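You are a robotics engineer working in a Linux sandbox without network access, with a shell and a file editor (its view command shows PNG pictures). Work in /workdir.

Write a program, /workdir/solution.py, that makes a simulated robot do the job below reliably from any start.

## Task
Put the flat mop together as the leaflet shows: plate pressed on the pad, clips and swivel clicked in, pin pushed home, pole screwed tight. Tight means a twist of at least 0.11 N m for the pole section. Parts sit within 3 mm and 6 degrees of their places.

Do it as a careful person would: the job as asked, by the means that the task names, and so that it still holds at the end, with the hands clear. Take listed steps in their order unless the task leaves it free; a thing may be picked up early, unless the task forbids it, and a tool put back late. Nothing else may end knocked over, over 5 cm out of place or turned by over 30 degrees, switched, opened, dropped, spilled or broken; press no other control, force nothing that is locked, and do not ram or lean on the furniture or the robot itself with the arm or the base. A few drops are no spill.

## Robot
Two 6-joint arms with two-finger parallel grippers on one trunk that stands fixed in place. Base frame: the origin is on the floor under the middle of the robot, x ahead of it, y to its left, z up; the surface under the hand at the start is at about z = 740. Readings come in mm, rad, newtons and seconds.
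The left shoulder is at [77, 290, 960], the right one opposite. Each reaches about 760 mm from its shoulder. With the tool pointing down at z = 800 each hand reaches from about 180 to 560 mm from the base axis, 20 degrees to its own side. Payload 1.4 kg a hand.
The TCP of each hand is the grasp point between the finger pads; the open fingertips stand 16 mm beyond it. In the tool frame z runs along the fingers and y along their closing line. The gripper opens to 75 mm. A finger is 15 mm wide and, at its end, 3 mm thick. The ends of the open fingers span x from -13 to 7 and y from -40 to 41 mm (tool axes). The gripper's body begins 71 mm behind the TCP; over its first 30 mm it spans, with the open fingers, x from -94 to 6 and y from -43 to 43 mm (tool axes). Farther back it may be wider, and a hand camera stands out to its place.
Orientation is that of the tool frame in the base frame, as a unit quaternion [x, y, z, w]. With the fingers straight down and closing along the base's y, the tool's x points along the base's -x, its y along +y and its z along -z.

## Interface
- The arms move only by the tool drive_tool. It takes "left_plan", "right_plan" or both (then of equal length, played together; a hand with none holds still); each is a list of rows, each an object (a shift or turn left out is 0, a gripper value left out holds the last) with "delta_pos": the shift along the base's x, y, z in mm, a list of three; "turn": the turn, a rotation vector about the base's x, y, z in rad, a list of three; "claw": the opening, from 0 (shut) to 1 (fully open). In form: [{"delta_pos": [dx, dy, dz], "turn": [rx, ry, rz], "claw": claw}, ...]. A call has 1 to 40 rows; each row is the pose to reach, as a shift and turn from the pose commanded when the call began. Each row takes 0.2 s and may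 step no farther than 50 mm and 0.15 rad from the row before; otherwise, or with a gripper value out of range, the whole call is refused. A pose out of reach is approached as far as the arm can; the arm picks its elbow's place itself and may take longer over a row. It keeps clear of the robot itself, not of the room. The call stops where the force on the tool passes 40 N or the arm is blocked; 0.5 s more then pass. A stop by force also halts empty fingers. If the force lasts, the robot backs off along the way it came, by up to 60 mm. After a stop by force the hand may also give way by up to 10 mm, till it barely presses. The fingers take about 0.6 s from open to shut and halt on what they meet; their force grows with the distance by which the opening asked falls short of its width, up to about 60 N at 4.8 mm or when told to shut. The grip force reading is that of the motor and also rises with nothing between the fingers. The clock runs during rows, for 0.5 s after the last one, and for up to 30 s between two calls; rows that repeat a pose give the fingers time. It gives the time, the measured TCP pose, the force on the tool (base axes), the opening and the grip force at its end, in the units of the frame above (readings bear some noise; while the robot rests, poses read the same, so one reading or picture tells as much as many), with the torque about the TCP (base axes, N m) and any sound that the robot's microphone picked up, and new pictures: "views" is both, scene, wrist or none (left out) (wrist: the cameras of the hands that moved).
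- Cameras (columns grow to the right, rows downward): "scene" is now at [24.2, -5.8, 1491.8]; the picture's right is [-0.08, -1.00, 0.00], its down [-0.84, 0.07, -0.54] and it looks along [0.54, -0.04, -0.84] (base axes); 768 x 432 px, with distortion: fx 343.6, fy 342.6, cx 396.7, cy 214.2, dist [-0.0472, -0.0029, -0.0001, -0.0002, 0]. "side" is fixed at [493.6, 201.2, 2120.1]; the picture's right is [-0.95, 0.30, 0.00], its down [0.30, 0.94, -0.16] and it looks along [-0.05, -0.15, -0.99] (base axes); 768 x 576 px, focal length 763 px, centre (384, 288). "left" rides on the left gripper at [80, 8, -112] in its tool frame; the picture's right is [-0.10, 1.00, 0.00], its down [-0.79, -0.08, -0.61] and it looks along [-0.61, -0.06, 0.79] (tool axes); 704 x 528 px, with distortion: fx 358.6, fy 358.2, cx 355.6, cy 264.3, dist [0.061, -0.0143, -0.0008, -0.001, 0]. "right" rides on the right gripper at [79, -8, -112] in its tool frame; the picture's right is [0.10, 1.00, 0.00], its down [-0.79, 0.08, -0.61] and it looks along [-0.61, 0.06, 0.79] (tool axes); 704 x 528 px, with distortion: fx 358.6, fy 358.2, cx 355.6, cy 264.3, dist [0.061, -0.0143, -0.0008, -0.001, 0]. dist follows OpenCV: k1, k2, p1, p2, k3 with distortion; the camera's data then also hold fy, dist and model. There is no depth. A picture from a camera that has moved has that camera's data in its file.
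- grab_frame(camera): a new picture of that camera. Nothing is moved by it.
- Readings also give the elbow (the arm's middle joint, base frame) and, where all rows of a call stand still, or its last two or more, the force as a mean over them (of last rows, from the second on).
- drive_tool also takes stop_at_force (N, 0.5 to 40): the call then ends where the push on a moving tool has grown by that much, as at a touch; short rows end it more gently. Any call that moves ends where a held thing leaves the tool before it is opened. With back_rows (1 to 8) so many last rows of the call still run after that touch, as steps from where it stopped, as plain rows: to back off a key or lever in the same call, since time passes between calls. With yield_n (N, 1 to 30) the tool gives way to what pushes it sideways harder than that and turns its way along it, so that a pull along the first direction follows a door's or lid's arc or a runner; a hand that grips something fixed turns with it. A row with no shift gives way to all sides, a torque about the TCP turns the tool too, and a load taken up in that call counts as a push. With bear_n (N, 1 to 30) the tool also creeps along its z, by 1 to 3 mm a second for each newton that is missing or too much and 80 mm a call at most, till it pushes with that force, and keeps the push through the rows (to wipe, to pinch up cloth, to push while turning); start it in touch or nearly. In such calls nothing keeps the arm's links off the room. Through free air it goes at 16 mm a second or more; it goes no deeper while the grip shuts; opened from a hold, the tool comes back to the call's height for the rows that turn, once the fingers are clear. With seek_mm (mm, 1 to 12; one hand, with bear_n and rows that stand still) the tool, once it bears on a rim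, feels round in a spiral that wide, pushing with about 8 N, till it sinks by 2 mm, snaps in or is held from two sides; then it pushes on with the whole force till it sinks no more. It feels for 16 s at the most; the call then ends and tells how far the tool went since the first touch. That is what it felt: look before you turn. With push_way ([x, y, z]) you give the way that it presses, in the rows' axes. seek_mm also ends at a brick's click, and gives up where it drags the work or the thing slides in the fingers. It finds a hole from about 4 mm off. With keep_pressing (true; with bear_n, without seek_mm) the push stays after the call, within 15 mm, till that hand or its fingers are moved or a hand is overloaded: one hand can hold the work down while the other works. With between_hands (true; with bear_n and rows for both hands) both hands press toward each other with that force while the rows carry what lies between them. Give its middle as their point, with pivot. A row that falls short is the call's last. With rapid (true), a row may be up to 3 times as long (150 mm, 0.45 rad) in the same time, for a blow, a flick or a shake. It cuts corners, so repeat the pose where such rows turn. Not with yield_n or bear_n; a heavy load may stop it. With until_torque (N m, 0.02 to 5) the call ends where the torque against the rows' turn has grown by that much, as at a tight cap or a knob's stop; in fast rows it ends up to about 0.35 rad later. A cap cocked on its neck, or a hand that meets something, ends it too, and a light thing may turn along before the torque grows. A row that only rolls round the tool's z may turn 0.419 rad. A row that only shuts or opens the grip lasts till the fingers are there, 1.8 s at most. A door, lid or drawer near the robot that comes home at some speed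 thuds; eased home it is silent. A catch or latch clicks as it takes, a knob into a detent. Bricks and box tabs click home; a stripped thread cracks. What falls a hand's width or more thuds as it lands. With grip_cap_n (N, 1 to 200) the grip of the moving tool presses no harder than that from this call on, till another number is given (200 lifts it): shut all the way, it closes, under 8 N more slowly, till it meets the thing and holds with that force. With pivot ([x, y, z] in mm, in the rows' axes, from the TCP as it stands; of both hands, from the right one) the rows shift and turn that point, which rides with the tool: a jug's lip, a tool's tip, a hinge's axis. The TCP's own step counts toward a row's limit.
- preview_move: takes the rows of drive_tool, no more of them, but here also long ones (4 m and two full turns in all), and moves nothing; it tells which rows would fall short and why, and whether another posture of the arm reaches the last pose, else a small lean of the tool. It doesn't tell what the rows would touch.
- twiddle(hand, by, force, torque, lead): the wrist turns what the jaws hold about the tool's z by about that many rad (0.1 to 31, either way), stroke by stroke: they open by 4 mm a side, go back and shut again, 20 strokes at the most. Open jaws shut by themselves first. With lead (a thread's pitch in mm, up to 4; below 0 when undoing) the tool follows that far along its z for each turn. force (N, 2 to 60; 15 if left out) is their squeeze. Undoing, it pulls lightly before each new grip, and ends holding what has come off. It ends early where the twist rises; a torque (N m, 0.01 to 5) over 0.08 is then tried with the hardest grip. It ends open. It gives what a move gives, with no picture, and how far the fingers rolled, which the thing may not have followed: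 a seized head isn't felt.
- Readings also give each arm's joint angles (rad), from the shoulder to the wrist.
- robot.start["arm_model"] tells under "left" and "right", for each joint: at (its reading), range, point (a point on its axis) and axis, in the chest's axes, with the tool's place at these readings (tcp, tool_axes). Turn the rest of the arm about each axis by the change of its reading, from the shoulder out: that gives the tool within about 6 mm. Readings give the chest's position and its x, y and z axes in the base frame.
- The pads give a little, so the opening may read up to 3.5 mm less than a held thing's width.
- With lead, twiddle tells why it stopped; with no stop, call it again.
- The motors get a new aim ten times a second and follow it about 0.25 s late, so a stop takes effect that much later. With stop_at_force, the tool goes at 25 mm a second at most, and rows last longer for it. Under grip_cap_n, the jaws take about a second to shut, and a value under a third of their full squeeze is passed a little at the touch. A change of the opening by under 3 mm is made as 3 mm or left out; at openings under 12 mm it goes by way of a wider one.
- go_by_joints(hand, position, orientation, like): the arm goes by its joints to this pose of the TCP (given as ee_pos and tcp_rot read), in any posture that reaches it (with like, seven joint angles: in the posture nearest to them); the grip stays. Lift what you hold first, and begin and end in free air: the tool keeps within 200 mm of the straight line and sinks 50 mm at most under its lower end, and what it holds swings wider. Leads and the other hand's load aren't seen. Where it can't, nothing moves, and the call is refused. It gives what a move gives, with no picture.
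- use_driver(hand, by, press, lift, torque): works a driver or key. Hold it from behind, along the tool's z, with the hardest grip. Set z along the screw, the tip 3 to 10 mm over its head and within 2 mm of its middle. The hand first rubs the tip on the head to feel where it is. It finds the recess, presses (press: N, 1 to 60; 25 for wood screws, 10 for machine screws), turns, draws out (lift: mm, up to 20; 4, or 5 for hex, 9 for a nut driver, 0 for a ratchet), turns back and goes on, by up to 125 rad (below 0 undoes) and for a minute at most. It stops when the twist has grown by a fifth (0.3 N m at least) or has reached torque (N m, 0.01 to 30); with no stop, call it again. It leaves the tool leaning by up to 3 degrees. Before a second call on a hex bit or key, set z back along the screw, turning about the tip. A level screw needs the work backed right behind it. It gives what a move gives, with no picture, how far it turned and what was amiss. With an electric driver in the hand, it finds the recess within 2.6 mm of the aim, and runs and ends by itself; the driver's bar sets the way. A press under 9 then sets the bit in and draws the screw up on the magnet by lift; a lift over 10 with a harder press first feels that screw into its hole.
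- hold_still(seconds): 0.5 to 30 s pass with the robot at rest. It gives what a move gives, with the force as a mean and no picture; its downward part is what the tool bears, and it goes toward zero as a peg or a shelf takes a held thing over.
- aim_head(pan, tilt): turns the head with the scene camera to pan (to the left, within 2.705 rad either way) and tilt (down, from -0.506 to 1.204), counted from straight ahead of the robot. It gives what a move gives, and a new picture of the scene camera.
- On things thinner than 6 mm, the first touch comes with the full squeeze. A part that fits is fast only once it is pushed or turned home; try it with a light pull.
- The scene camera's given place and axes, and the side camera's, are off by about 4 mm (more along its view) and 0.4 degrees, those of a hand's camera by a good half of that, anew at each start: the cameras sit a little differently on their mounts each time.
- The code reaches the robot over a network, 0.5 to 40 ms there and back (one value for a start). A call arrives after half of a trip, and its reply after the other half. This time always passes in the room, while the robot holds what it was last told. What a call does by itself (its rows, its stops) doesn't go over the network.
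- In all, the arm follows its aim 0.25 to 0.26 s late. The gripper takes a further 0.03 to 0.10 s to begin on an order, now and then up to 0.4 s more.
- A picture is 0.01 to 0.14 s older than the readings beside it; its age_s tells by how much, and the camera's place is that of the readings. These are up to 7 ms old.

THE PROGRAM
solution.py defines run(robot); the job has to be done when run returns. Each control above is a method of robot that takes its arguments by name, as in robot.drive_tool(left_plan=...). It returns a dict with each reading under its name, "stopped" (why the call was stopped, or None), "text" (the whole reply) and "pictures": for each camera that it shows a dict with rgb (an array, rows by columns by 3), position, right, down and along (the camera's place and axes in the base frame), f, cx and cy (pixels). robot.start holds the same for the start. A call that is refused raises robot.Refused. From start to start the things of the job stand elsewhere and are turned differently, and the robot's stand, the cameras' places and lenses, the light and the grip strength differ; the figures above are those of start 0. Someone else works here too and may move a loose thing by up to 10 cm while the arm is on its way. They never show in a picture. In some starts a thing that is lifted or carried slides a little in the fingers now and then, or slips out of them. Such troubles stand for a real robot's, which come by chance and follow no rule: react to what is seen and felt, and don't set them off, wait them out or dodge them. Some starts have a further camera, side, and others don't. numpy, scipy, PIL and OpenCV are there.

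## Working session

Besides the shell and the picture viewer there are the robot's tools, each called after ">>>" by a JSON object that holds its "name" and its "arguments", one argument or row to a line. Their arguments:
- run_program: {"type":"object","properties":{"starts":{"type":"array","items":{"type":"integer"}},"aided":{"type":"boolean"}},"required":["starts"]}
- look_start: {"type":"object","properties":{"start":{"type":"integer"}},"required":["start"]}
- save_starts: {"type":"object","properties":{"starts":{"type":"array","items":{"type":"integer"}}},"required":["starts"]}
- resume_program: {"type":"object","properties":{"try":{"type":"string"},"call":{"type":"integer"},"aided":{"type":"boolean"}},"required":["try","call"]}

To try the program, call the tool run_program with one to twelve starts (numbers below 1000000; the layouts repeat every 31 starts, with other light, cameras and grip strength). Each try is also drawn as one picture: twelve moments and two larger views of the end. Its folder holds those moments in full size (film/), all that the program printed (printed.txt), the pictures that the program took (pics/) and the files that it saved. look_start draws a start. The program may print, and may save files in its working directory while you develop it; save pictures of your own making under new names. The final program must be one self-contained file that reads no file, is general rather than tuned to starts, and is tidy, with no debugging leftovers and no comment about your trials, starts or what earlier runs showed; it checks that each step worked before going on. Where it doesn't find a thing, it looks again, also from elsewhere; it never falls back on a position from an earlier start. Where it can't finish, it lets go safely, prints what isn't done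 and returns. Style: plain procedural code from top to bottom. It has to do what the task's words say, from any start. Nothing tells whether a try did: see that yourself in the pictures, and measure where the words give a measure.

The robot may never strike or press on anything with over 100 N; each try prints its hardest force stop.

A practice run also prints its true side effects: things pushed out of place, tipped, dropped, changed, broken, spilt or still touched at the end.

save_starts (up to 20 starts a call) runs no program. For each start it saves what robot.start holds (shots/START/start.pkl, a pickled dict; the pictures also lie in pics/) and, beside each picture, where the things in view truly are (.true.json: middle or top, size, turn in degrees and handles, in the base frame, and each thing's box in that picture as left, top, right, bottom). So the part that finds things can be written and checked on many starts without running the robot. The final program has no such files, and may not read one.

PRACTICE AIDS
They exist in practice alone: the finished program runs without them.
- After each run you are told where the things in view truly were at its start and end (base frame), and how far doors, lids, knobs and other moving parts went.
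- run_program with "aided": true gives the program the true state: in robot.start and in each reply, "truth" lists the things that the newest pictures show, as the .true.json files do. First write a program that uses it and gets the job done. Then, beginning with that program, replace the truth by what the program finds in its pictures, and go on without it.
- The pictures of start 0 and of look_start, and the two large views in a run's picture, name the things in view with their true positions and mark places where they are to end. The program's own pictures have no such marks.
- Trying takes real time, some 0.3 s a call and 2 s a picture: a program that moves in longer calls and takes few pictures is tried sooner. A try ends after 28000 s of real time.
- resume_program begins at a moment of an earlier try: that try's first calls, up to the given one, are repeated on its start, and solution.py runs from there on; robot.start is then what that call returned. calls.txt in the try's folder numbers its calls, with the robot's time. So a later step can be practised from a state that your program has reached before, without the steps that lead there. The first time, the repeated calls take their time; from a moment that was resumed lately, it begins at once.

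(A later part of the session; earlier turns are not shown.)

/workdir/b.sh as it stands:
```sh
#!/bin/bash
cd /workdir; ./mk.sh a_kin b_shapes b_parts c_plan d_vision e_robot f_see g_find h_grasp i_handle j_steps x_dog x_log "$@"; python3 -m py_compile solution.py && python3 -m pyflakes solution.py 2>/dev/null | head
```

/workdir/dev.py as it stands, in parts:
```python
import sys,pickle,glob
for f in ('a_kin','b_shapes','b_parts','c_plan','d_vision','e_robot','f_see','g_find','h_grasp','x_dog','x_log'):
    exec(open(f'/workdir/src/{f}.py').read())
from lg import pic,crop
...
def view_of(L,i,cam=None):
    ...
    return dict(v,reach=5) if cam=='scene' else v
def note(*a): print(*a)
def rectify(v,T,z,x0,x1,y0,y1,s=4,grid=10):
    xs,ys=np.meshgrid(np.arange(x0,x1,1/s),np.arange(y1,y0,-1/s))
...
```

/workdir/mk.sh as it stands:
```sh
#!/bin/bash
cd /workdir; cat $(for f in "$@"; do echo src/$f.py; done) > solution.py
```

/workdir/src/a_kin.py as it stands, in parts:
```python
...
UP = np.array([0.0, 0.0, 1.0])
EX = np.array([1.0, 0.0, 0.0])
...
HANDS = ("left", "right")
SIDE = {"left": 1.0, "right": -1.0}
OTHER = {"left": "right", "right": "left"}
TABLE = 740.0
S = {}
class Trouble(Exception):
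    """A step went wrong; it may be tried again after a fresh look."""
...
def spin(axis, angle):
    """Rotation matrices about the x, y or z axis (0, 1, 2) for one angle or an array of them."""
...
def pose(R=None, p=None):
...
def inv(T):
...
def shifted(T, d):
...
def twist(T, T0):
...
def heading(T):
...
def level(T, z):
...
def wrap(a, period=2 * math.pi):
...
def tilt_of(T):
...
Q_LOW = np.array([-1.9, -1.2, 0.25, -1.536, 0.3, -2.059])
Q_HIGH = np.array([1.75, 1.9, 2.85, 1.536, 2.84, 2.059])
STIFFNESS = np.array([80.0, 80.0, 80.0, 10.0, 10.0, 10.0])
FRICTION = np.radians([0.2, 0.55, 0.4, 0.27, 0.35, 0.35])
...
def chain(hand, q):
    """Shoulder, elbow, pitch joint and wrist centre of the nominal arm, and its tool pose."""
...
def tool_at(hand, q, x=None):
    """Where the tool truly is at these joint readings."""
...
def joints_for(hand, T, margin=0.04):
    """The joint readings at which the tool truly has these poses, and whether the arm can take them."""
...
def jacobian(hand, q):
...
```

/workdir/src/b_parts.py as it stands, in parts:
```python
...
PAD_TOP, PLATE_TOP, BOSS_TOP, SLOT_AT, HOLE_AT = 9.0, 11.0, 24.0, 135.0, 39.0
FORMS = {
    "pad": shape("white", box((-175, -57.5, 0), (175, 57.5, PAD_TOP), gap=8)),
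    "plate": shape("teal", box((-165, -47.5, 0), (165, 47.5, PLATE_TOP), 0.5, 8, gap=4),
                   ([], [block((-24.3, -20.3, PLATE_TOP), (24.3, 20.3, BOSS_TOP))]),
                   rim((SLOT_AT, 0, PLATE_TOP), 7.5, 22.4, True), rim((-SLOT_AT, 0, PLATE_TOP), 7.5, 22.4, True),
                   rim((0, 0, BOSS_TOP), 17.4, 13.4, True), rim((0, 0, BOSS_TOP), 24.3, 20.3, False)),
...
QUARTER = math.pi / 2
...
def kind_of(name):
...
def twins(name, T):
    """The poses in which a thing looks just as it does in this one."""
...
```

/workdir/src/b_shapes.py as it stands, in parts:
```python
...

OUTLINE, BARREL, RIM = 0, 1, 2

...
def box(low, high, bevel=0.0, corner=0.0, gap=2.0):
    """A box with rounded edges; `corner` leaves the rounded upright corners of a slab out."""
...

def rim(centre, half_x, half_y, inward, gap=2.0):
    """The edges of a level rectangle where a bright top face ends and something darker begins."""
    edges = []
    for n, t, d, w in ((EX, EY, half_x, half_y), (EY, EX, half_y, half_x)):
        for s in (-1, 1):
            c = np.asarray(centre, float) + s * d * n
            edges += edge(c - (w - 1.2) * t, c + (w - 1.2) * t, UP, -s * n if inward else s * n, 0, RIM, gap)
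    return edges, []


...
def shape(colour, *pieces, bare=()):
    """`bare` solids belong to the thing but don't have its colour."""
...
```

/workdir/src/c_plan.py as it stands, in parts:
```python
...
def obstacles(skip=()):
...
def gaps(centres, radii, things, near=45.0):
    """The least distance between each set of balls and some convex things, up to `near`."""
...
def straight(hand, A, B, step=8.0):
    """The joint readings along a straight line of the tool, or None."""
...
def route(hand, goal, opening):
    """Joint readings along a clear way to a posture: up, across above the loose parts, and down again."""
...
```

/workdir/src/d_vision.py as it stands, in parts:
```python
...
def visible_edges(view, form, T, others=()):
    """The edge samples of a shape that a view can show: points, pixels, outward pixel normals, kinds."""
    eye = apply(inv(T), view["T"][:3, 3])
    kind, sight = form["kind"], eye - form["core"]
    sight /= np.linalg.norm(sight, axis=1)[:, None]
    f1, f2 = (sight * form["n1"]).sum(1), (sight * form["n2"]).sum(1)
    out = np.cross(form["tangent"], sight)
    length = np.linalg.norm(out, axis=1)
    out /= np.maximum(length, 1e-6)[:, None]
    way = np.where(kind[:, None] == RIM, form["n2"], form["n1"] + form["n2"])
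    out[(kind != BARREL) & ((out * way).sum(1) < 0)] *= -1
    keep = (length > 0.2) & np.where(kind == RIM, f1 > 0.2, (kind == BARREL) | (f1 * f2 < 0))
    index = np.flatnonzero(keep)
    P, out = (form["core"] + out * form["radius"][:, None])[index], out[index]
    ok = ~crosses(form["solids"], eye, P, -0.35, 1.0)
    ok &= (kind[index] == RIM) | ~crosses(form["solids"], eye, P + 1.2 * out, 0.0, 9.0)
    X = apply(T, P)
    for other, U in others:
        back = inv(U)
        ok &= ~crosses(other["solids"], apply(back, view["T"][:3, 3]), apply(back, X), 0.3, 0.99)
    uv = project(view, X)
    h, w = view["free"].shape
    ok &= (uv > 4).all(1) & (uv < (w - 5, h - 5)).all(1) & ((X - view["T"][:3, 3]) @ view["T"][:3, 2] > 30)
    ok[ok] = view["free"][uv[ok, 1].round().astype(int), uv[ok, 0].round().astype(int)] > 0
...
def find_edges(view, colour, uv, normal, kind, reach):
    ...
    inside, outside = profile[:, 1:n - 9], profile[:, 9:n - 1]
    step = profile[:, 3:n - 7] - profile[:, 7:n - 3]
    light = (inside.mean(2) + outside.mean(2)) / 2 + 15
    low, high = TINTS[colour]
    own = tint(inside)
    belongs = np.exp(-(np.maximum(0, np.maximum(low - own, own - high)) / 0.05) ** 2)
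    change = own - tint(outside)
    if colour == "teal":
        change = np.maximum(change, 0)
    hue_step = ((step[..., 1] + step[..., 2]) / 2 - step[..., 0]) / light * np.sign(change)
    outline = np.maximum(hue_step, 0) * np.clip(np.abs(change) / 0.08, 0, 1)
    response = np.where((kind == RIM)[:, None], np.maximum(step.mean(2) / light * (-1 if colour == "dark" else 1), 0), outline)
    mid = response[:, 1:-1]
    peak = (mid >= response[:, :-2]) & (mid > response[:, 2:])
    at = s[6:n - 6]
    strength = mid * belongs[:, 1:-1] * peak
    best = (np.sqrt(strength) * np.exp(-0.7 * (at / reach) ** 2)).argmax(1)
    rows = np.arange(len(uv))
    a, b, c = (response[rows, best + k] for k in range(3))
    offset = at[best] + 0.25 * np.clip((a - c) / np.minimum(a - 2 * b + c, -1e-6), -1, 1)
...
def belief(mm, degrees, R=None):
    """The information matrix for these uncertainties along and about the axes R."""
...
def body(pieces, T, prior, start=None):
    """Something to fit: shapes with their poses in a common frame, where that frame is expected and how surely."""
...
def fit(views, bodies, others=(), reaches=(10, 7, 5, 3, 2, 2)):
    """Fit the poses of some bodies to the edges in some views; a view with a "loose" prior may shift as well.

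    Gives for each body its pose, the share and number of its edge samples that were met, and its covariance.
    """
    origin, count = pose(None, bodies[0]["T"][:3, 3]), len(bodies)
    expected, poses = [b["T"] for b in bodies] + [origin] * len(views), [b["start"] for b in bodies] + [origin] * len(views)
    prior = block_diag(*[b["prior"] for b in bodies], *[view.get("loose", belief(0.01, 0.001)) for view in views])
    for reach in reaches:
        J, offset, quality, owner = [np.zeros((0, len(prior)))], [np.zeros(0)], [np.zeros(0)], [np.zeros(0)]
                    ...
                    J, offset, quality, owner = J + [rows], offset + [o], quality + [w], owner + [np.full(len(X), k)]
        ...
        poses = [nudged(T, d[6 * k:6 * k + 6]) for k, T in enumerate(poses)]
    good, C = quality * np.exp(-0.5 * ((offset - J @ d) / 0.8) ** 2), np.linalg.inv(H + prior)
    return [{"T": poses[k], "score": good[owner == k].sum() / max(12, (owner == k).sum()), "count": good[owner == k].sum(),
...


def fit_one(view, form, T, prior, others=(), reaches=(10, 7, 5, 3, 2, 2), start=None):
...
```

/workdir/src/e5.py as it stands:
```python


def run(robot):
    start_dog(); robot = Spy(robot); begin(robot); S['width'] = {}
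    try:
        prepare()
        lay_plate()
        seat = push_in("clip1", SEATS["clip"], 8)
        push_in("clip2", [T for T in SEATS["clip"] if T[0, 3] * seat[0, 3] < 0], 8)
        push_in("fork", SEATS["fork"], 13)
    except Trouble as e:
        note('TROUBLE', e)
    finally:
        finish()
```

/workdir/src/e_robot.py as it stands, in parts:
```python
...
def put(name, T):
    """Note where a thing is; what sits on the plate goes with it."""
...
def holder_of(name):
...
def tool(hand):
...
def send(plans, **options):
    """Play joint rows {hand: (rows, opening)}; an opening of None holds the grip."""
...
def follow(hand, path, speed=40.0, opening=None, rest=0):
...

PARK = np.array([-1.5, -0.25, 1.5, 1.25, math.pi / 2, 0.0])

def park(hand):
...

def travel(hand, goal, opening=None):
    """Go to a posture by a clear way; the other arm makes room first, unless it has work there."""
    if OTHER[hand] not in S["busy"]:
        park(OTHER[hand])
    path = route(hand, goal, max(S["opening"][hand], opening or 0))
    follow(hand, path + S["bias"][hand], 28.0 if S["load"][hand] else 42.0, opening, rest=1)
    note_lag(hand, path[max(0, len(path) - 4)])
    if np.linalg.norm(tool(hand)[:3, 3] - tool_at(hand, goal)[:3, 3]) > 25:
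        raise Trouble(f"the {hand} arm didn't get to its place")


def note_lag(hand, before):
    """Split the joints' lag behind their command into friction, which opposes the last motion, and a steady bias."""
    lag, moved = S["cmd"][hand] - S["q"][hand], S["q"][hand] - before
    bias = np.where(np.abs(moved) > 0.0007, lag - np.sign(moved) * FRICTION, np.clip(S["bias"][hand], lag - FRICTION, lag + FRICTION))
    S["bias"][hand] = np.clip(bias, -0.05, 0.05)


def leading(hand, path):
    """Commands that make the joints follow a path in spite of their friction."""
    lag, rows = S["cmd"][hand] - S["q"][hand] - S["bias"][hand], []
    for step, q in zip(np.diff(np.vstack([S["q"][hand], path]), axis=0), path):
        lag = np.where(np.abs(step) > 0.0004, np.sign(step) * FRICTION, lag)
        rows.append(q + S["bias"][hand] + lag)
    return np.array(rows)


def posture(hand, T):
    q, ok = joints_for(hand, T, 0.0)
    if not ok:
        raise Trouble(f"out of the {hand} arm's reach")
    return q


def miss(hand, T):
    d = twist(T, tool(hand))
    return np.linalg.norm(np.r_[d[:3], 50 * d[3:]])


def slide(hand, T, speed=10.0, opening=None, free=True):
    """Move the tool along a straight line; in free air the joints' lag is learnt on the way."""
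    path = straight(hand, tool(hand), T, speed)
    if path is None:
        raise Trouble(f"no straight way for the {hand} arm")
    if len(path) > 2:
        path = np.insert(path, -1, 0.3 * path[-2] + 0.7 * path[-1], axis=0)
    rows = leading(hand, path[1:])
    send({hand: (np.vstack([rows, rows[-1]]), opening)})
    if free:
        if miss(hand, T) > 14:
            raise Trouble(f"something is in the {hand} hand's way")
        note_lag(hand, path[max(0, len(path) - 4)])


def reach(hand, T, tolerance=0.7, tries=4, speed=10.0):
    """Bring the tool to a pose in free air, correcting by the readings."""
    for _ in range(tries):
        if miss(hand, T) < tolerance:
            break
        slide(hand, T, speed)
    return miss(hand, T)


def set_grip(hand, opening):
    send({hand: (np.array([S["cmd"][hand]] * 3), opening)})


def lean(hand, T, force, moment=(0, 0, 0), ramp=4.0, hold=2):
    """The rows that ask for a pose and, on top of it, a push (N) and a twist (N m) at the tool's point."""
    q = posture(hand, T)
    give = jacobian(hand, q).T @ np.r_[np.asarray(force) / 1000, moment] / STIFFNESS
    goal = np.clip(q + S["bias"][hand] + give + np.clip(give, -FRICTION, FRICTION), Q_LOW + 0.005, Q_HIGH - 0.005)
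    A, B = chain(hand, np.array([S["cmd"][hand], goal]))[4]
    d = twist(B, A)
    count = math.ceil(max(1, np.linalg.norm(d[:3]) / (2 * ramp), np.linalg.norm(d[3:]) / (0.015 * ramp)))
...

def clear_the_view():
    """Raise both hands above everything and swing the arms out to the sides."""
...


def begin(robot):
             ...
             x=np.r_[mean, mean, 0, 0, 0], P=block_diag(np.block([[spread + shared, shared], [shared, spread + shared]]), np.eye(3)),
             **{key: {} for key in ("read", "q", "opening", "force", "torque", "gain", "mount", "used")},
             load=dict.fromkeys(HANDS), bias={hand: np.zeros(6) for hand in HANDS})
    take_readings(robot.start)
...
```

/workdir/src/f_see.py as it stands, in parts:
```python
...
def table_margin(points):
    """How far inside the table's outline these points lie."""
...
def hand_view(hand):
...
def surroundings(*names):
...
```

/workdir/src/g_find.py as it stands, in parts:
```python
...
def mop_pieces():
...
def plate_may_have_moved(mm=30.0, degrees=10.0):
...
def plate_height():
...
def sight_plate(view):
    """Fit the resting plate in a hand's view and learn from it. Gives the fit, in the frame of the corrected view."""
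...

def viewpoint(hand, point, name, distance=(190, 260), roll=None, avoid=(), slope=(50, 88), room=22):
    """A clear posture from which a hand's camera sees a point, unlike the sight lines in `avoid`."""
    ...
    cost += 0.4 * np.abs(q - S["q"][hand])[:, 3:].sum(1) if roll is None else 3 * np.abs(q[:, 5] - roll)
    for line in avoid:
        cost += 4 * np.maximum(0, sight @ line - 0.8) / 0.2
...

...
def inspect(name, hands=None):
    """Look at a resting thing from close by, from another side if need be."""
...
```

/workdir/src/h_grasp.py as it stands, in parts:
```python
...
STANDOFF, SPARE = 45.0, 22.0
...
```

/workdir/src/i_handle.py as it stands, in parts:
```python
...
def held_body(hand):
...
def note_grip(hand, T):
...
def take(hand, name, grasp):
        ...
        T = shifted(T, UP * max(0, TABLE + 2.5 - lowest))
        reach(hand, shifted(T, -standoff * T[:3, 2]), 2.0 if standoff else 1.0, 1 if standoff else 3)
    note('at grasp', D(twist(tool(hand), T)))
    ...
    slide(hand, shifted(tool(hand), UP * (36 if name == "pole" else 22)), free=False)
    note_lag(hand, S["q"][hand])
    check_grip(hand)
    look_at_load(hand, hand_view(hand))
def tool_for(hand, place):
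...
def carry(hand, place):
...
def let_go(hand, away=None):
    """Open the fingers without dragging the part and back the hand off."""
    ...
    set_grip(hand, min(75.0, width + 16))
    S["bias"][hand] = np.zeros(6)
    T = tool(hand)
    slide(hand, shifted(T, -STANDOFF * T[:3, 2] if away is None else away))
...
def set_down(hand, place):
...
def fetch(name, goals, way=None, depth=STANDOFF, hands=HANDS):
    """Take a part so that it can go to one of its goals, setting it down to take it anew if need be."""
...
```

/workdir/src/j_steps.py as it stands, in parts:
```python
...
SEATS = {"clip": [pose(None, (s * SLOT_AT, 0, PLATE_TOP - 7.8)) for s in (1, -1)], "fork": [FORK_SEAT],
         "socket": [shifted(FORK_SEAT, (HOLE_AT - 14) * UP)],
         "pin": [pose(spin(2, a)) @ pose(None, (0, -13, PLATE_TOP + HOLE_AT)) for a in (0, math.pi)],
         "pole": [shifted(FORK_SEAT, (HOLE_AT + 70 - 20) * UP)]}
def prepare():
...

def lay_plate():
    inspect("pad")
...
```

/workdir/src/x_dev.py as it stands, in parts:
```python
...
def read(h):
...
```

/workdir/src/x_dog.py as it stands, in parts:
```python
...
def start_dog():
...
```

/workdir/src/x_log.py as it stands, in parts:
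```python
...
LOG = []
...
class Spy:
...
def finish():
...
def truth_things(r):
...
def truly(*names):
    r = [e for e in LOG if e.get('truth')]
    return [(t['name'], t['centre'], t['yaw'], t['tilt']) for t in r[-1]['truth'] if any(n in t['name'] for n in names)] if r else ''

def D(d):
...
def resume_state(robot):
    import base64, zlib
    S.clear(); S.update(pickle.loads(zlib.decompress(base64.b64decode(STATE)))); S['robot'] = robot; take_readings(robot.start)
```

```bash
cd /workdir; python3 - <<'EOF'
import re
def sub(f,a,b,cnt=1):
    s=open(f'src/{f}.py').read(); assert a in s,(f,a); open(f'src/{f}.py','w').write(s.replace(a,b) if cnt==0 else s.replace(a,b,cnt))
def between_(f,a,b,new):
    s=open(f'src/{f}.py').read(); i=s.index(a); j=s.index(b,i) if b else len(s); open(f'src/{f}.py','w').write(s[:i]+new+s[j:])
open('ed.py','w').write('''def sub(f,a,b,cnt=1):
    s=open(f'/workdir/src/{f}.py').read(); assert a in s,(f,a); open(f'/workdir/src/{f}.py','w').write(s.replace(a,b) if cnt==0 else s.replace(a,b,cnt))
def span(f,a,b,new):
    s=open(f'/workdir/src/{f}.py').read(); i=s.index(a); j=s.index(b,i+1) if b else len(s); open(f'/workdir/src/{f}.py','w').write(s[:i]+new+s[j:])
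''')
span=between_
sub('b_shapes','OUTLINE, BARREL, RIM = 0, 1, 2','OUTLINE, BARREL, RIM, BORDER = 0, 1, 2, 3')
sub('b_shapes','''def rim(centre, half_x, half_y, inward, gap=2.0):
    """The edges of a level rectangle where a bright top face ends and something darker begins."""''','''def rim(centre, half_x, half_y, inward, gap=2.0, kind=RIM):
    """The edges of a level rectangle where a bright top face ends and something darker (or bluer) begins."""''')
sub('b_shapes','-s * n if inward else s * n, 0, RIM, gap)','-s * n if inward else s * n, 0, kind, gap)')
sub('b_parts','"pad": shape("white", box((-175, -57.5, 0), (175, 57.5, PAD_TOP), gap=8)),','"pad": shape("white", box((-175, -57.5, 0), (175, 57.5, PAD_TOP), gap=8), rim((0, 0, PAD_TOP), 165, 47.5, False, 3, BORDER)),')
sub('d_vision','''    way = np.where(kind[:, None] == RIM, form["n2"], form["n1"] + form["n2"])''','''    flat = kind >= RIM
    way = np.where(flat[:, None], form["n2"], form["n1"] + form["n2"])''')
sub('d_vision','''np.where(kind == RIM, f1 > 0.2, (kind == BARREL) | (f1 * f2 < 0))
''','''np.where(flat, f1 > 0.2, (kind == BARREL) | (f1 * f2 < 0))
    if (kind == BORDER).any():
        keep &= (kind == BORDER) == ("hand" in view)
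''')
sub('d_vision','ok &= (kind[index] == RIM) | ~crosses','ok &= flat[index] | ~crosses')
sub('d_vision','''        change = np.maximum(change, 0)
''','''        change = np.maximum(change, 0)
    elif (kind == BORDER).any():
        change, belongs = np.minimum(change, 0), np.exp(-(np.maximum(0, np.maximum(-0.03 - own, own - 0.07)) / 0.04) ** 2)
''')
sub('d_vision','''    good, C = quality''','''    for view, T in zip(views, poses[count:]):
        view["T"] = T @ inv(origin) @ view["T"] if "loose" in view else view["T"]
    good, C = quality''')
sub('d_vision','a view with a "loose" prior may shift as well.','a view with a "loose" prior is shifted as well.')
span('e_robot','def travel(','def posture(','''def travel(hand, goal, opening=None):
    """Go to a posture by a clear way; the other arm makes room first, unless it has work there."""
    if OTHER[hand] not in S["busy"]:
        park(OTHER[hand])
    path = route(hand, goal, max(S["opening"][hand], opening or 0))
    follow(hand, led(hand, path), 28.0 if S["load"][hand] else 42.0, opening, rest=1)
    if np.linalg.norm(tool(hand)[:3, 3] - tool_at(hand, goal)[:3, 3]) > 25:
        raise Trouble(f"the {hand} arm didn't get to its place")


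def give(hand, q, force, moment=(0, 0, 0)):
    """How far the joints' command has to lead for the tool to push (N) and twist (N m) like this."""
    return jacobian(hand, q).T @ np.r_[np.asarray(force) / 1000, moment] / STIFFNESS


def sag(hand, q):
    return give(hand, q, UP * WEIGHTS.get(S["load"][hand][0], 0.0)) if S["load"][hand] else np.zeros(6)


def led(hand, path):
    """Commands that make the joints follow a path in spite of their friction and the load."""
    lift, last, rows = sag(hand, path[-1]), S["q"][hand], []
    lag = np.clip(S["cmd"][hand] - last - lift, -1.4 * FRICTION, 1.4 * FRICTION)
    for q in path:
        moving = np.abs(q - last) > 0.007
        lag, last = np.where(moving, 0.85 * np.sign(q - last) * FRICTION, lag), np.where(moving, q, last)
        rows.append(q + lift + lag)
    return np.array(rows)


''')
span('e_robot','def miss(','def clear_the_view(','''def miss(hand, T):
    return np.linalg.norm(twist(T, tool(hand)) * (1, 1, 0.6, 40, 40, 40))


def slide(hand, T, speed=10.0, opening=None, free=True):
    """Move the tool along a straight line."""
    path = straight(hand, tool(hand), T, speed)
    if path is None:
        raise Trouble(f"no straight way for the {hand} arm")
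    if len(path) > 2:
        path = np.insert(path, -1, 0.3 * path[-2] + 0.7 * path[-1], axis=0)
    send({hand: (led(hand, path[1:]), opening)})
    if free and miss(hand, T) > 14:
        raise Trouble(f"something is in the {hand} hand's way")


def reach(hand, T, tolerance=0.7, tries=8, speed=10.0):
    """Bring the tool to a pose in free air, correcting by the readings."""
    if miss(hand, T) > 3.5:
        slide(hand, T, speed)
    goal = posture(hand, T)
    rest = goal + sag(hand, goal)
    for _ in range(tries):
        if miss(hand, T) < tolerance:
            break
        aim = np.clip(S["cmd"][hand] + 0.85 * (goal - S["q"][hand]), rest - 3 * FRICTION, rest + 3 * FRICTION)
        send({hand: (np.linspace(S["cmd"][hand], np.clip(aim, Q_LOW + 0.005, Q_HIGH - 0.005), 3)[1:], None)})
    return miss(hand, T)


def set_grip(hand, opening, **options):
    send({hand: (np.array([S["cmd"][hand]] * 3), opening)}, **options)


def lean(hand, T, force, moment=(0, 0, 0), ramp=4.0, hold=2):
    """The rows that ask for a pose and, on top of it, a push (N) and a twist (N m) at the tool's point."""
    q = posture(hand, T)
    lead = give(hand, q, force, moment)
    goal = np.clip(q + sag(hand, q) + lead + np.clip(lead, -FRICTION, FRICTION), Q_LOW + 0.005, Q_HIGH - 0.005)
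    A, B = chain(hand, np.array([S["cmd"][hand], goal]))[4]
    d = twist(B, A)
    count = math.ceil(max(1, np.linalg.norm(d[:3]) / (2 * ramp), np.linalg.norm(d[3:]) / (0.015 * ramp)))
    return np.vstack([np.linspace(S["cmd"][hand], goal, count + 1)[1:]] + [goal] * hold)


def press(hand, T, force, moment=(0, 0, 0), ramp=4.0, hold=2):
    send({hand: (lean(hand, T, force, moment, ramp, hold), None)})


''')
sub('e_robot','''"gain", "mount", "used")},
             load=dict.fromkeys(HANDS), bias={hand: np.zeros(6) for hand in HANDS})''','''"gain", "mount", "used", "width")},
             load=dict.fromkeys(HANDS))''')
sub('e_robot','PARK = np.array','WEIGHTS = {"plate": 2.0, "pole": 0.8}\nPARK = np.array')
sub('i_handle','''    note_lag(hand, S["q"][hand])
''','')
sub('i_handle','''    S["bias"][hand] = np.zeros(6)
''','')
sub('i_handle','2.0 if standoff else 1.0, 1 if standoff else 3)','2.0 if standoff else 1.0, 1 if standoff else 5)')
sub('g_find','slope=(50, 88), room=22):','slope=(50, 88), room=22, toward=None):')
sub('g_find','''    for line in avoid:''','''    if toward is not None:
        cost += 5 * (1 - np.cos(azimuth - math.atan2(toward[1], toward[0])))
    for line in avoid:''')
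sub('x_log','''def note(*a):
''','''np.set_printoptions(legacy='1.25')


def note(*a):
''')
sub('x_log',"S.clear(); S.update(pickle.loads(zlib.decompress(base64.b64decode(STATE))))","S.clear(); S.update(pickle.loads(zlib.decompress(base64.b64decode(STATE)))); S.setdefault('width', {})")
EOF
python3 -c "import numpy; print(numpy.__version__)"
cat > t13.py <<'EOF'
exec(open('dev.py').read())
L=load(9)
v=view_of(L,19); T=S['at']['pad']
r=fit_one(v,FORMS['pad'],T,belief((5,5,2),(1,1,5)),surroundings('pad'),(14,10,7,5,3,2,2)); print(r['score'],r['count'],r['T'][:3,3],np.degrees(heading(r['T'])),np.sqrt(np.diag(r['cov'])),truth_things(L[19])['pad'][:3,3], np.degrees(tilt_of(r['T'])))
EOF
python3 t13.py
```

```text
2.3.5
0.9456685691892405 223.17778232866075 [404.55 -55.18 738.36] 89.55428318631796 [0.13 0.28 0.48 0.   0.01 0.  ] [401.  -52.  739.5] 0.2973417278354546
```

```bash
cd /workdir; python3 - <<'EOF'
from ed import *
span('j_steps','def lay_plate():',None,'''def watch(hand, point, name, toward, distance=(200, 280), slope=(35, 55)):
    """Bring the other hand's camera to see a point where this hand works. Tells whether it could."""
    S["busy"].add(hand)
    q, _ = viewpoint(OTHER[hand], point, name, distance, slope=slope, toward=toward)
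    if q is not None:
        travel(OTHER[hand], q, 75.0)
        S["busy"].add(OTHER[hand])
    return q is not None


def lay_plate():
    inspect("pad")
    hand, goal = fetch("plate", lambda: twins("plate", shifted(level(S["at"]["pad"], TABLE), PAD_TOP * UP)))
    seat, other = inv(level(S["at"]["pad"], TABLE)) @ goal, OTHER[hand]
    carry(hand, shifted(goal, 30 * UP))
    end = goal[:3, 0] * np.sign(goal[1, 0] * SIDE[other])
    watching = watch(hand, goal[:3, 3] + 125 * end, "plate", 0.7 * EX - end, (220, 300))
    outside = (lambda: hand_view(other)) if watching else head_view
    own, side = hand_view(hand), dict(outside(), loose=belief(4, 0.6) if watching else belief(8, 0.5))
    pad = body([(FORMS["pad"], np.eye(4))], S["at"]["pad"], belief((4, 4, 1.5), (0.3, 0.3, 1.5)))
    plate, pad = fit([own, side], [held_body(hand), pad], surroundings("plate", "pad"), (16, 12, 9, 7, 5, 3, 2, 2))
    note('hover', watching, round(plate['score'], 2), round(pad['score'], 2), round(pad['count']), D(twist(plate['T'], pad['T'] @ seat)), np.sqrt(np.diag(pad['cov']))[:3], truly('pad', 'plate'))
    if pad["score"] < 0.4:
        raise Trouble("the pad isn't where it was seen")
    goal = pad["T"] @ seat
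    for attempt in range(12):
        note_grip(hand, plate["T"])
        off = twist(plate["T"], goal)
        landed = attempt > 0 and attempt % 2 == 0
        if landed and np.hypot(off[0], off[1]) < 0.9 + 0.08 * attempt and abs(off[5]) < 0.02:
            break
        note('reach', reach(hand, tool_for(hand, shifted(goal, 3 * UP)), 0.6))
        if attempt % 2:
            slide(hand, tool_for(hand, shifted(goal, -2 * UP)), 2.0, free=False)
        plate = fit([dict(outside(), T=side["T"])], [held_body(hand)], surroundings("plate", "pad"))[0]
        note('plate', attempt, round(plate['score'], 2), D(twist(plate['T'], goal)), D(twist(plate['T'], S['at']['plate'])), S['force'][hand], truly('pad', 'plate'))
    else:
        raise Trouble("the plate doesn't come to lie squarely on the pad")
    T = tool(hand)
    for force in (10, 20, 32):
        press(hand, T, -force * UP)
        note('press', force, D(twist(tool(hand), T)), S['force'][hand])
    press(hand, T, 0 * UP, ramp=8)
    slide(hand, shifted(T, 25 * UP), free=False)
    view = dict(outside(), T=side["T"])
    plate = fit([view], [held_body(hand)], surroundings("plate", "pad"))[0]
    left = fit_one(view, FORMS["pad"], pad["T"], belief(1, 0.3), [(FORMS["plate"], plate["T"])], (4, 3, 2))
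    note('lifted', round(plate['score'], 2), round(left['score'], 2), round(left['count']), truly('pad', 'plate'))
    S["seat"]["pad"] = inv(seat)
    S["busy"].clear()


def bench_cost(places):
    """How awkward it is for the later steps to have the mop lie at these places."""
    grid = np.array([(x, y, 3) for x in np.linspace(-170, 170, 12) for y in (-52, 0, 52)])
    points = grid @ places[:, :3, :3].transpose(0, 2, 1) + places[:, None, :3, 3]
    room = gaps(points, np.full(len(grid), 6.0), obstacles(("plate", "pad")), 70.0)
    cost = (np.linalg.norm((places[:, :2, 3] - (400, -15)) / (55, 60), axis=1) ** 2 + (places[:, 0, 0] / 0.3) ** 2
            + 6 * (1 - room / 70) ** 2 + 20 * np.maximum(0, 1 - table_margin(points).min(1) / 25))
    return np.where((room > 12) & (table_margin(points).min(1) > 0), cost, np.inf)


def move_to_bench():
    """Set the mop down where both hands can work on it."""
    hand = holder_of("plate")
    places = np.array([pose(spin(2, s * QUARTER + a), (x, y, plate_height())) for x in range(330, 541, 15) for y in range(-140, 101, 20)
                       for a in (-0.3, -0.15, 0, 0.15, 0.3) for s in (1, -1)])
    cost = bench_cost(places) + 0.5 * np.abs(wrap(np.arctan2(places[:, 1, 0], places[:, 0, 0]) - heading(S["at"]["plate"])))
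    T = tool_for(hand, places)
    for poses in (T, shifted(T, 25 * UP), shifted(T, -STANDOFF * T[:, :3, 2])):
        cost[~joints_for(hand, poses, 0.07)[1]] = np.inf
    note('bench', places[cost.argmin()][:3, 3], cost.min())
    set_down(hand, places[cost.argmin()] if np.isfinite(cost.min()) else level(S["at"]["plate"], plate_height()))


def sight_seat(hand, seat):
    """Measure the held part and the mop in one picture. Gives the part's goal as that picture shows it."""
    view, name = hand_view(hand), S["load"][hand][0]
    sight_plate(view)
    held, mop = fit([view], [held_body(hand), body(mop_pieces(), S["at"]["plate"], belief((2.5, 2.5, 2), (0.4, 0.4, 0.7)))],
                    surroundings(name, "plate", *S["seat"]))
    note_grip(hand, held["T"])
    note('seat', name, round(held['score'], 2), round(mop['score'], 2), D(twist(inv(mop['T'] @ seat) @ held['T'], np.eye(4))), 'sd', np.sqrt(np.diag(held['cov']))[:3], np.sqrt(np.diag(mop['cov']))[:3])
    return mop["T"] @ seat


def push_in(name, seats, depth):
    inspect("plate")
    hand, goal = fetch(name, lambda: [T for seat in seats for T in twins(name, S["at"]["plate"] @ seat)], depth=depth + 22)
    seat = min((T for seat in seats for T in twins(name, seat)), key=lambda T: np.abs(S["at"]["plate"] @ T - goal).sum())
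    carry(hand, shifted(S["at"]["plate"] @ seat, (depth + 20) * UP))
    goal = sight_seat(hand, seat)
    reach(hand, tool_for(hand, shifted(goal, (depth + 4) * UP)), 1.5)
    note('HOVER', name)
    for attempt in range(6):
        goal = sight_seat(hand, seat)
        note('  reach', reach(hand, tool_for(hand, shifted(goal, (depth + 2) * UP)), 0.5))
        slide(hand, tool_for(hand, goal), 2.0, free=False)
        note('down', D(twist(S['at'][name], goal)), S['force'][hand])
        goal = sight_seat(hand, seat)
        if S["at"][name][2, 3] - goal[2, 3] < depth - 2:
            break
        slide(hand, tool_for(hand, shifted(goal, (depth + 3) * UP)), 4.0)
    for force in (4, 8, 12, 16, 20, 25, 32):
        T = tool_for(hand, shifted(goal, UP * (S["at"][name][2, 3] - goal[2, 3]) / 2))
        press(hand, T, -force * UP)
        note('press', force, D(twist(S['at'][name], goal)), S['force'][hand])
    press(hand, tool(hand), 0 * UP, ramp=8)
    sight_seat(hand, seat)
    note(truly('plate', kind_of(name)))
    let_go(hand)
    S["seat"][name] = seat
    put("plate", S["at"]["plate"])
    plate_may_have_moved(2, 0.5)
    return seat
''')
open('src/e5.py','w').write('''

def run(robot):
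    start_dog(); robot = Spy(robot); begin(robot)
    try:
        prepare()
        lay_plate()
        move_to_bench()
        note('STEP clips')
        seat = push_in("clip1", SEATS["clip"], 8)
        push_in("clip2", [T for T in SEATS["clip"] if T[0, 3] * seat[0, 3] < 0], 8)
        note('STEP fork')
        push_in("fork", SEATS["fork"], 13)
    except Trouble as e:
        note('TROUBLE', e)
    finally:
        finish()
''')
sub('x_log',"""    r = [e for e in LOG if e.get('truth')]
    return [(t['name'], t['centre'], t['yaw'], t['tilt']) for t in r[-1]['truth'] if any(n in t['name'] for n in names)] if r else ''""","""    r = [e for e in LOG if e.get('truth')]
    return ' '.join(f"<{t['name'].split()[-1]} {t['centre']} {t['yaw']} {t['tilt']}>" for t in r[-1]['truth'] if any(n in t['name'] for n in names)) if r else ''""")
EOF
./b.sh e5
```

```text
(no output)
```

>>> {"name": "run_program", "arguments": {
  "starts": [13,3,21],
  "aided": true
}}

```text
start 13: the program ran to its end; ended at 160 s after 144 calls; force stops 0; side effects: fm plate is still touched; picture: runs/013_start13/film.png
truly, at the start (base frame, mm): mop pad middle [401.0, -52.0, 744.0], turned -90.0 degrees; mop plate middle [245.0, -15.0, 752.0], turned 78.0 degrees; pole socket middle [337.0, -328.0, 782.0], turned 21.0 degrees; hinge pin middle [314.0, -385.0, 748.0], turned 109.0 degrees; end clip middle [257.0, 278.0, 751.0], turned 169.0 degrees; end clip middle [443.0, 195.0, 751.0], turned -16.0 degrees; swivel fork middle [401.0, 316.0, 753.0], turned -98.0 degrees; pole section middle [442.0, -468.0, 885.0], turned -94.0 degrees; mop parts holder middle [444.0, -428.0, 758.0], turned -94.0 degrees
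truly, at the end (base frame, mm): mop pad middle [401.0, -50.0, 746.0], turned -90.0 degrees; mop plate middle [399.0, -51.0, 762.0], turned 90.0 degrees; pole socket middle [337.0, -328.0, 782.0], turned 21.0 degrees; hinge pin middle [314.0, -385.0, 748.0], turned 109.0 degrees; end clip middle [257.0, 278.0, 751.0], turned 169.0 degrees; end clip middle [443.0, 195.0, 751.0], turned -16.0 degrees; swivel fork middle [401.0, 316.0, 753.0], turned -98.0 degrees; pole section middle [442.0, -468.0, 885.0], turned -94.0 degrees; mop leaflet middle [700.0, -204.0, 873.0], turned -81.0 degrees; mop parts holder middle [444.0, -428.0, 758.0], turned -94.0 degrees
 -0.25] [ 2.12  0.04  2.55  0.2  -0.35 -0.22] [-0.9 -0.5 -1. ] <pad [406.0, -48.0, 746.0] -90.0 1> <plate [404.0, -50.0, 763.0] 90.0 1>
[57 t=86] reach 0.7950957879009162
[58 t=86] plate 2 0.64 [ 2.69  0.78  2.82  0.44 -0.28  0.19] [ 2.05  0.19 -0.06  0.28 -0.13  0.17] [ 0.   0.6 -1.3] <pad [403.0, -51.0, 745.0] -90.0 0> <plate [401.0, -52.0, 761.0] 90.0 0>
[66 t=94] reach 2.1801288871564117
[68 t=95] plate 3 0.66 [ 1.61  0.8   2.45  0.34 -0.87 -0.28] [ 0.11 -1.09  0.39 -0.01 -0.35 -0.18] [-1.7 -0.5  1.8] <pad [401.0, -51.0, 745.0] -90.0 0> <plate [399.0, -52.0, 761.0] 90.0 0>
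[76 t=102] reach 1.2473550188522498
[77 t=102] plate 4 0.65 [ 2.03  1.5   2.9   0.34 -0.41 -0.11] [ 0.85  0.89  0.14  0.17 -0.2  -0.06] [0.5 1.2 2.1] <pad [401.0, -50.0, 745.0] -90.0 1> <plate [400.0, -51.0, 762.0] 90.0 1>
[85 t=110] reach 2.2496003392528734
[87 t=111] plate 5 0.67 [ 2.54  1.5   2.94  0.35 -0.55  0.11] [-0.16 -1.06 -0.11 -0.12  0.13  0.11] [0.5 1.  3.3] <pad [401.0, -50.0, 745.0] -90.0 1> <plate [400.0, -51.0, 762.0] 90.0 1>
[95 t=118] reach 2.8024887588123004
[96 t=118] plate 6 0.67 [ 2.17  1.9   2.96  0.28 -0.53 -0.17] [-0.37  0.42 -0.23 -0.06 -0.29 -0.01] [0.4 0.6 2.6] <pad [401.0, -49.0, 746.0] -90.0 1> <plate [399.0, -50.0, 762.0] 90.0 1>
[104 t=126] reach 1.759901280182193
[106 t=127] plate 7 0.68 [ 2.84  1.53  2.77  0.21 -0.85  0.03] [-0.27  0.1  -0.07 -0.15 -0.24  0.3 ] [ 0.8 -0.3  1.7] <pad [401.0, -49.0, 745.0] -90.0 1> <plate [399.0, -50.0, 762.0] 90.0 1>
[114 t=135] reach 1.7340465862281504
[115 t=135] plate 8 0.7 [ 2.1   1.59  3.49  0.17 -0.4  -0.08] [ 0.48  0.64  0.45  0.06 -0.01 -0.22] [ 0.  -1.2  0.4] <pad [400.0, -50.0, 746.0] -90.0 1> <plate [399.0, -50.0, 762.0] 90.0 1>
[123 t=142] reach 2.04570248740158
[125 t=143] plate 9 0.7 [ 2.41  1.24  3.29  0.16 -0.74  0.01] [-0.61  0.04  0.02  0.01 -0.02  0.03] [-0.8  0.   2.1] <pad [400.0, -50.0, 746.0] -90.0 1> <plate [399.0, -51.0, 762.0] 90.0 1>
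[133 t=151] reach 1.4239985694752333
[134 t=151] plate 10 0.69 [ 2.13  1.47  3.88  0.14 -0.4  -0.06] [ 0.84  0.59  0.53 -0.03 -0.01 -0.15] [-0.4 -0.2  2.5] <pad [400.0, -50.0, 746.0] -90.0 1> <plate [399.0, -51.0, 762.0] 90.0 1>
[142 t=158] reach 2.04346327722609
[144 t=160] plate 11 0.69 [ 2.87  0.98  3.37  0.12 -0.82  0.13] [-0.68 -0.67 -0.42 -0.14 -0.11  0.2 ] [-0.9  2.2  2.3] <pad [401.0, -50.0, 746.0] -90.0 1> <plate [399.0, -51.0, 762.0] 90.0 1>
[144 t=160] TROUBLE the plate doesn't come to lie squarely on the pad
real time 141 cpu 6 calls 145 pictures 30

start 3: the program ran to its end; ended at 196 s after 120 calls; force stops 0; side effects: none; picture: runs/013_start3/film.png
truly, at the start (base frame, mm): mop pad middle [422.0, -52.0, 744.0], turned -99.0 degrees; mop plate middle [242.0, -43.0, 752.0], turned -97.0 degrees; pole socket middle [438.0, -520.0, 782.0], turned -65.0 degrees; hinge pin middle [524.0, -323.0, 748.0], turned -38.0 degrees; end clip middle [265.0, 194.0, 751.0], turned 87.0 degrees; end clip middle [335.0, 376.0, 751.0], turned -89.0 degrees; swivel fork middle [455.0, 202.0, 753.0], turned 126.0 degrees; pole section middle [341.0, -396.0, 885.0], turned -124.0 degrees; mop parts holder middle [363.0, -363.0, 758.0], turned -124.0 degrees; mop leaflet middle [656.0, -17.0, 873.0], turned -89.0 degrees
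truly, at the end (base frame, mm): mop pad middle [385.0, -41.0, 744.0], turned -98.0 degrees; mop plate middle [385.0, -40.0, 761.0], turned -99.0 degrees; pole socket middle [438.0, -520.0, 782.0], turned -65.0 degrees; hinge pin middle [524.0, -323.0, 748.0], turned -38.0 degrees; end clip middle [265.0, 194.0, 751.0], turned 87.0 degrees; end clip middle [405.0, 93.0, 764.0], turned -99.0 degrees; swivel fork middle [455.0, 202.0, 753.0], turned 126.0 degrees; pole section middle [341.0, -396.0, 885.0], turned -124.0 degrees; mop leaflet middle [656.0, -17.0, 873.0], turned -89.0 degrees
9 t=108] load plate 0.72 108 [-0.21  1.07  0.88  0.02 -0.04  0.02]
[72 t=112] set down plate [-0.24  0.24  0.91  0.07 -0.05  0.04]
[75 t=115] STEP clips
[80 t=125] spot clip1 (0.71, 60, 0.86, array([ 1.44,  0.9 , -2.2 ,  0.03,  0.1 , -0.8 ]))
[80 t=125] plan clip1 left final 26 tilts [0.11 0.  ] [409.51  93.56 752.2 ]
[82 t=128] spot clip1 (0.88, 74, 9, array([ 0.2 ,  0.97,  1.14, -0.08, -0.16,  0.27]))
[84 t=129] spot clip1 (0.87, 73, 9, array([-0.12, -0.16, -0.19, -0.17, -0.26, -0.08]))
[88 t=134] at grasp [-0.66 -0.01 -0.73  0.06  0.23 -0.02]
[89 t=135] gripped clip1 25.1 26
[91 t=136] load clip1 0.83 34 [-0.29 -0.16 -0.34 -0.18  0.18 -0.24]
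[93 t=140] seat clip1 0.91 0.78 [-0.4  -0.1  30.47  0.61  0.63 -0.1 ] sd [0.45 0.43 0.56] [0.11 0.1  0.15]
[94 t=141] HOVER clip1
[95 t=141] seat clip1 0.95 0.8 [ 0.39  0.73 13.17  0.3   0.28  0.01] sd [0.48 0.44 0.59] [0.14 0.11 0.17]
[97 t=144]   reach 0.33396785734353374
[98 t=145] down [-0.08  0.16  2.65  0.09 -0.09 -0.02] [-0.2  1.4  2.4]
[99 t=145] seat clip1 0.92 0.76 [-0.29 -0.02  3.48 -1.79 -0.06  0.04] sd [0.48 0.43 0.57] [0.18 0.11 0.23]
[100 t=147] press 4 [ 0.36  0.9   2.77  0.33 -0.58  0.25] [-0.2  0.1  5.9]
[101 t=148] press 8 [ 0.21  1.22  2.12  0.46 -0.61 -0.04] [-0.5  0.7  9.7]
[102 t=150] press 12 [ 0.24  1.26  1.58  0.55 -0.51 -0.04] [-1.2 -0.2 14.2]
[103 t=151] REPLY drive_tool None {'heard': 'snap'}
[103 t=151] press 16 [-0.3   1.44 -0.11  0.48 -0.35 -0.13] [-2.2  1.4 16.8]
[104 t=152] press 20 [-0.04  1.13 -0.35  0.42 -0.29 -0.12] [-2.1  0.9 21.9]
[105 t=154] press 25 [-0.76  0.66 -1.1   0.45 -0.19 -0.24] [-1.   0.8 28. ]
[106 t=155] press 32 [-4.37  3.12 -6.43  0.86  0.59 -0.12] [-0.5 -0.2 32.3]
[108 t=157] seat clip1 0.91 0.79 [ 0.14  0.67  1.61  0.83 -0.1  -0.1 ] sd [0.44 0.42 0.56] [0.16 0.11 0.2 ]
[108 t=157] <plate [385.0, -40.0, 761.0] -99.0 0> <clip [265.0, 194.0, 751.0] 87.0 0> <clip [405.0, 94.0, 764.0] -99.0 0>
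[116 t=182] spot clip2 (0.72, 60, 0.86, array([-3.8 ,  0.84, -1.26,  0.03,  0.07, -2.97]))
[116 t=182] plan clip2 right final 26 tilts [0.08 0.  ] [ 367.23 -174.17  752.2 ]
[119 t=194] spot clip2 (0.81, 68, 9, array([ 1.04,  2.38,  3.17, -0.1 , -0.04,  0.06]))
[120 t=196] REPLY drive_tool None {'right hand out of reach, approached as far as the arm can': "row 2 (row 2: the arm would meet the robot's body; short by 5.0 mm and 0.0 rad)"}
[120 t=196] TROUBLE row 2 (row 2: the arm would meet the robot's body; short by 5.0 mm and 0.0 rad)
real time 152 cpu 8 calls 121 pictures 37

start 21: the program ran to its end; ended at 53 s after 21 calls; force stops 0; side effects: none; picture: runs/013_start21/film.png
truly, at the start (base frame, mm): mop pad middle [478.0, -74.0, 744.0], turned -91.0 degrees; mop plate middle [324.0, 5.0, 752.0], turned -87.0 degrees; pole socket middle [397.0, -360.0, 782.0], turned -36.0 degrees; hinge pin middle [313.0, -362.0, 748.0], turned -118.0 degrees; end clip middle [449.0, 140.0, 751.0], turned 103.0 degrees; end clip middle [304.0, 349.0, 751.0], turned -71.0 degrees; swivel fork middle [553.0, 162.0, 753.0], turned -157.0 degrees; pole section middle [525.0, -404.0, 885.0], turned -76.0 degrees; mop parts holder middle [515.0, -365.0, 758.0], turned -76.0 degrees; mop leaflet middle [732.0, -14.0, 873.0], turned -98.0 degrees
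truly, at the end (base frame, mm): mop pad middle [478.0, -74.0, 744.0], turned -91.0 degrees; mop plate middle [271.0, -72.0, 752.0], turned -87.0 degrees; pole socket middle [397.0, -360.0, 782.0], turned -36.0 degrees; hinge pin middle [313.0, -362.0, 748.0], turned -118.0 degrees; end clip middle [449.0, 140.0, 751.0], turned 103.0 degrees; end clip middle [304.0, 349.0, 751.0], turned -71.0 degrees; swivel fork middle [553.0, 162.0, 753.0], turned -157.0 degrees; pole section middle [525.0, -404.0, 885.0], turned -76.0 degrees; mop leaflet middle [732.0, -14.0, 873.0], turned -98.0 degrees; mop parts holder middle [515.0, -365.0, 758.0], turned -76.0 degrees
[4 t=8] survey [] {'leaflet': (0.93, 0.34), 'plate': (0.8, 0.92), 'pad': (0.85, 0.84), 'holder': (0.64, 0.67), 'pole': (0.69, 0.92), 'socket': (0.68, 0.92), 'pin': (0.71, 0.81), 'fork': (0.83, 0.96), 'clip1': (0.83, 0.98), 'clip2': (0.81, 0.92)}
[6 t=15] left calibrate (0.94, 5.7)
[8 t=18] left calibrate (0.96, 2.2)
[10 t=23] left calibrate (0.84, 6.3)
[13 t=35] right calibrate (0.98, 7.1)
[15 t=43] right calibrate (0.94, 4.1)
[17 t=47] right calibrate (0.94, 4.8)
[17 t=47] x [18.3 -4.3 -0.5  0.1 -0.4  0.1  0.4  0.5  4.1  1.8 -0.7  0.   0.   0.7 18.3 -2.2 -1.1 -0.1 -0.5 -0.   0.8  0.2  3.7 -0.2 -0.5  0.   0.   0.7]
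[19 t=49] spot pad (0.98, 219, 9, array([ 0.49, -4.1 , -0.58, -0.14, -0.27, -0.37]))
[19 t=49] plan plate right final 48.6 tilts [5. 5.] [480.29 -76.96 749.  ]
[21 t=53] TROUBLE the plate lies otherwise than it seemed
real time 35 cpu 5 calls 22 pictures 14
```

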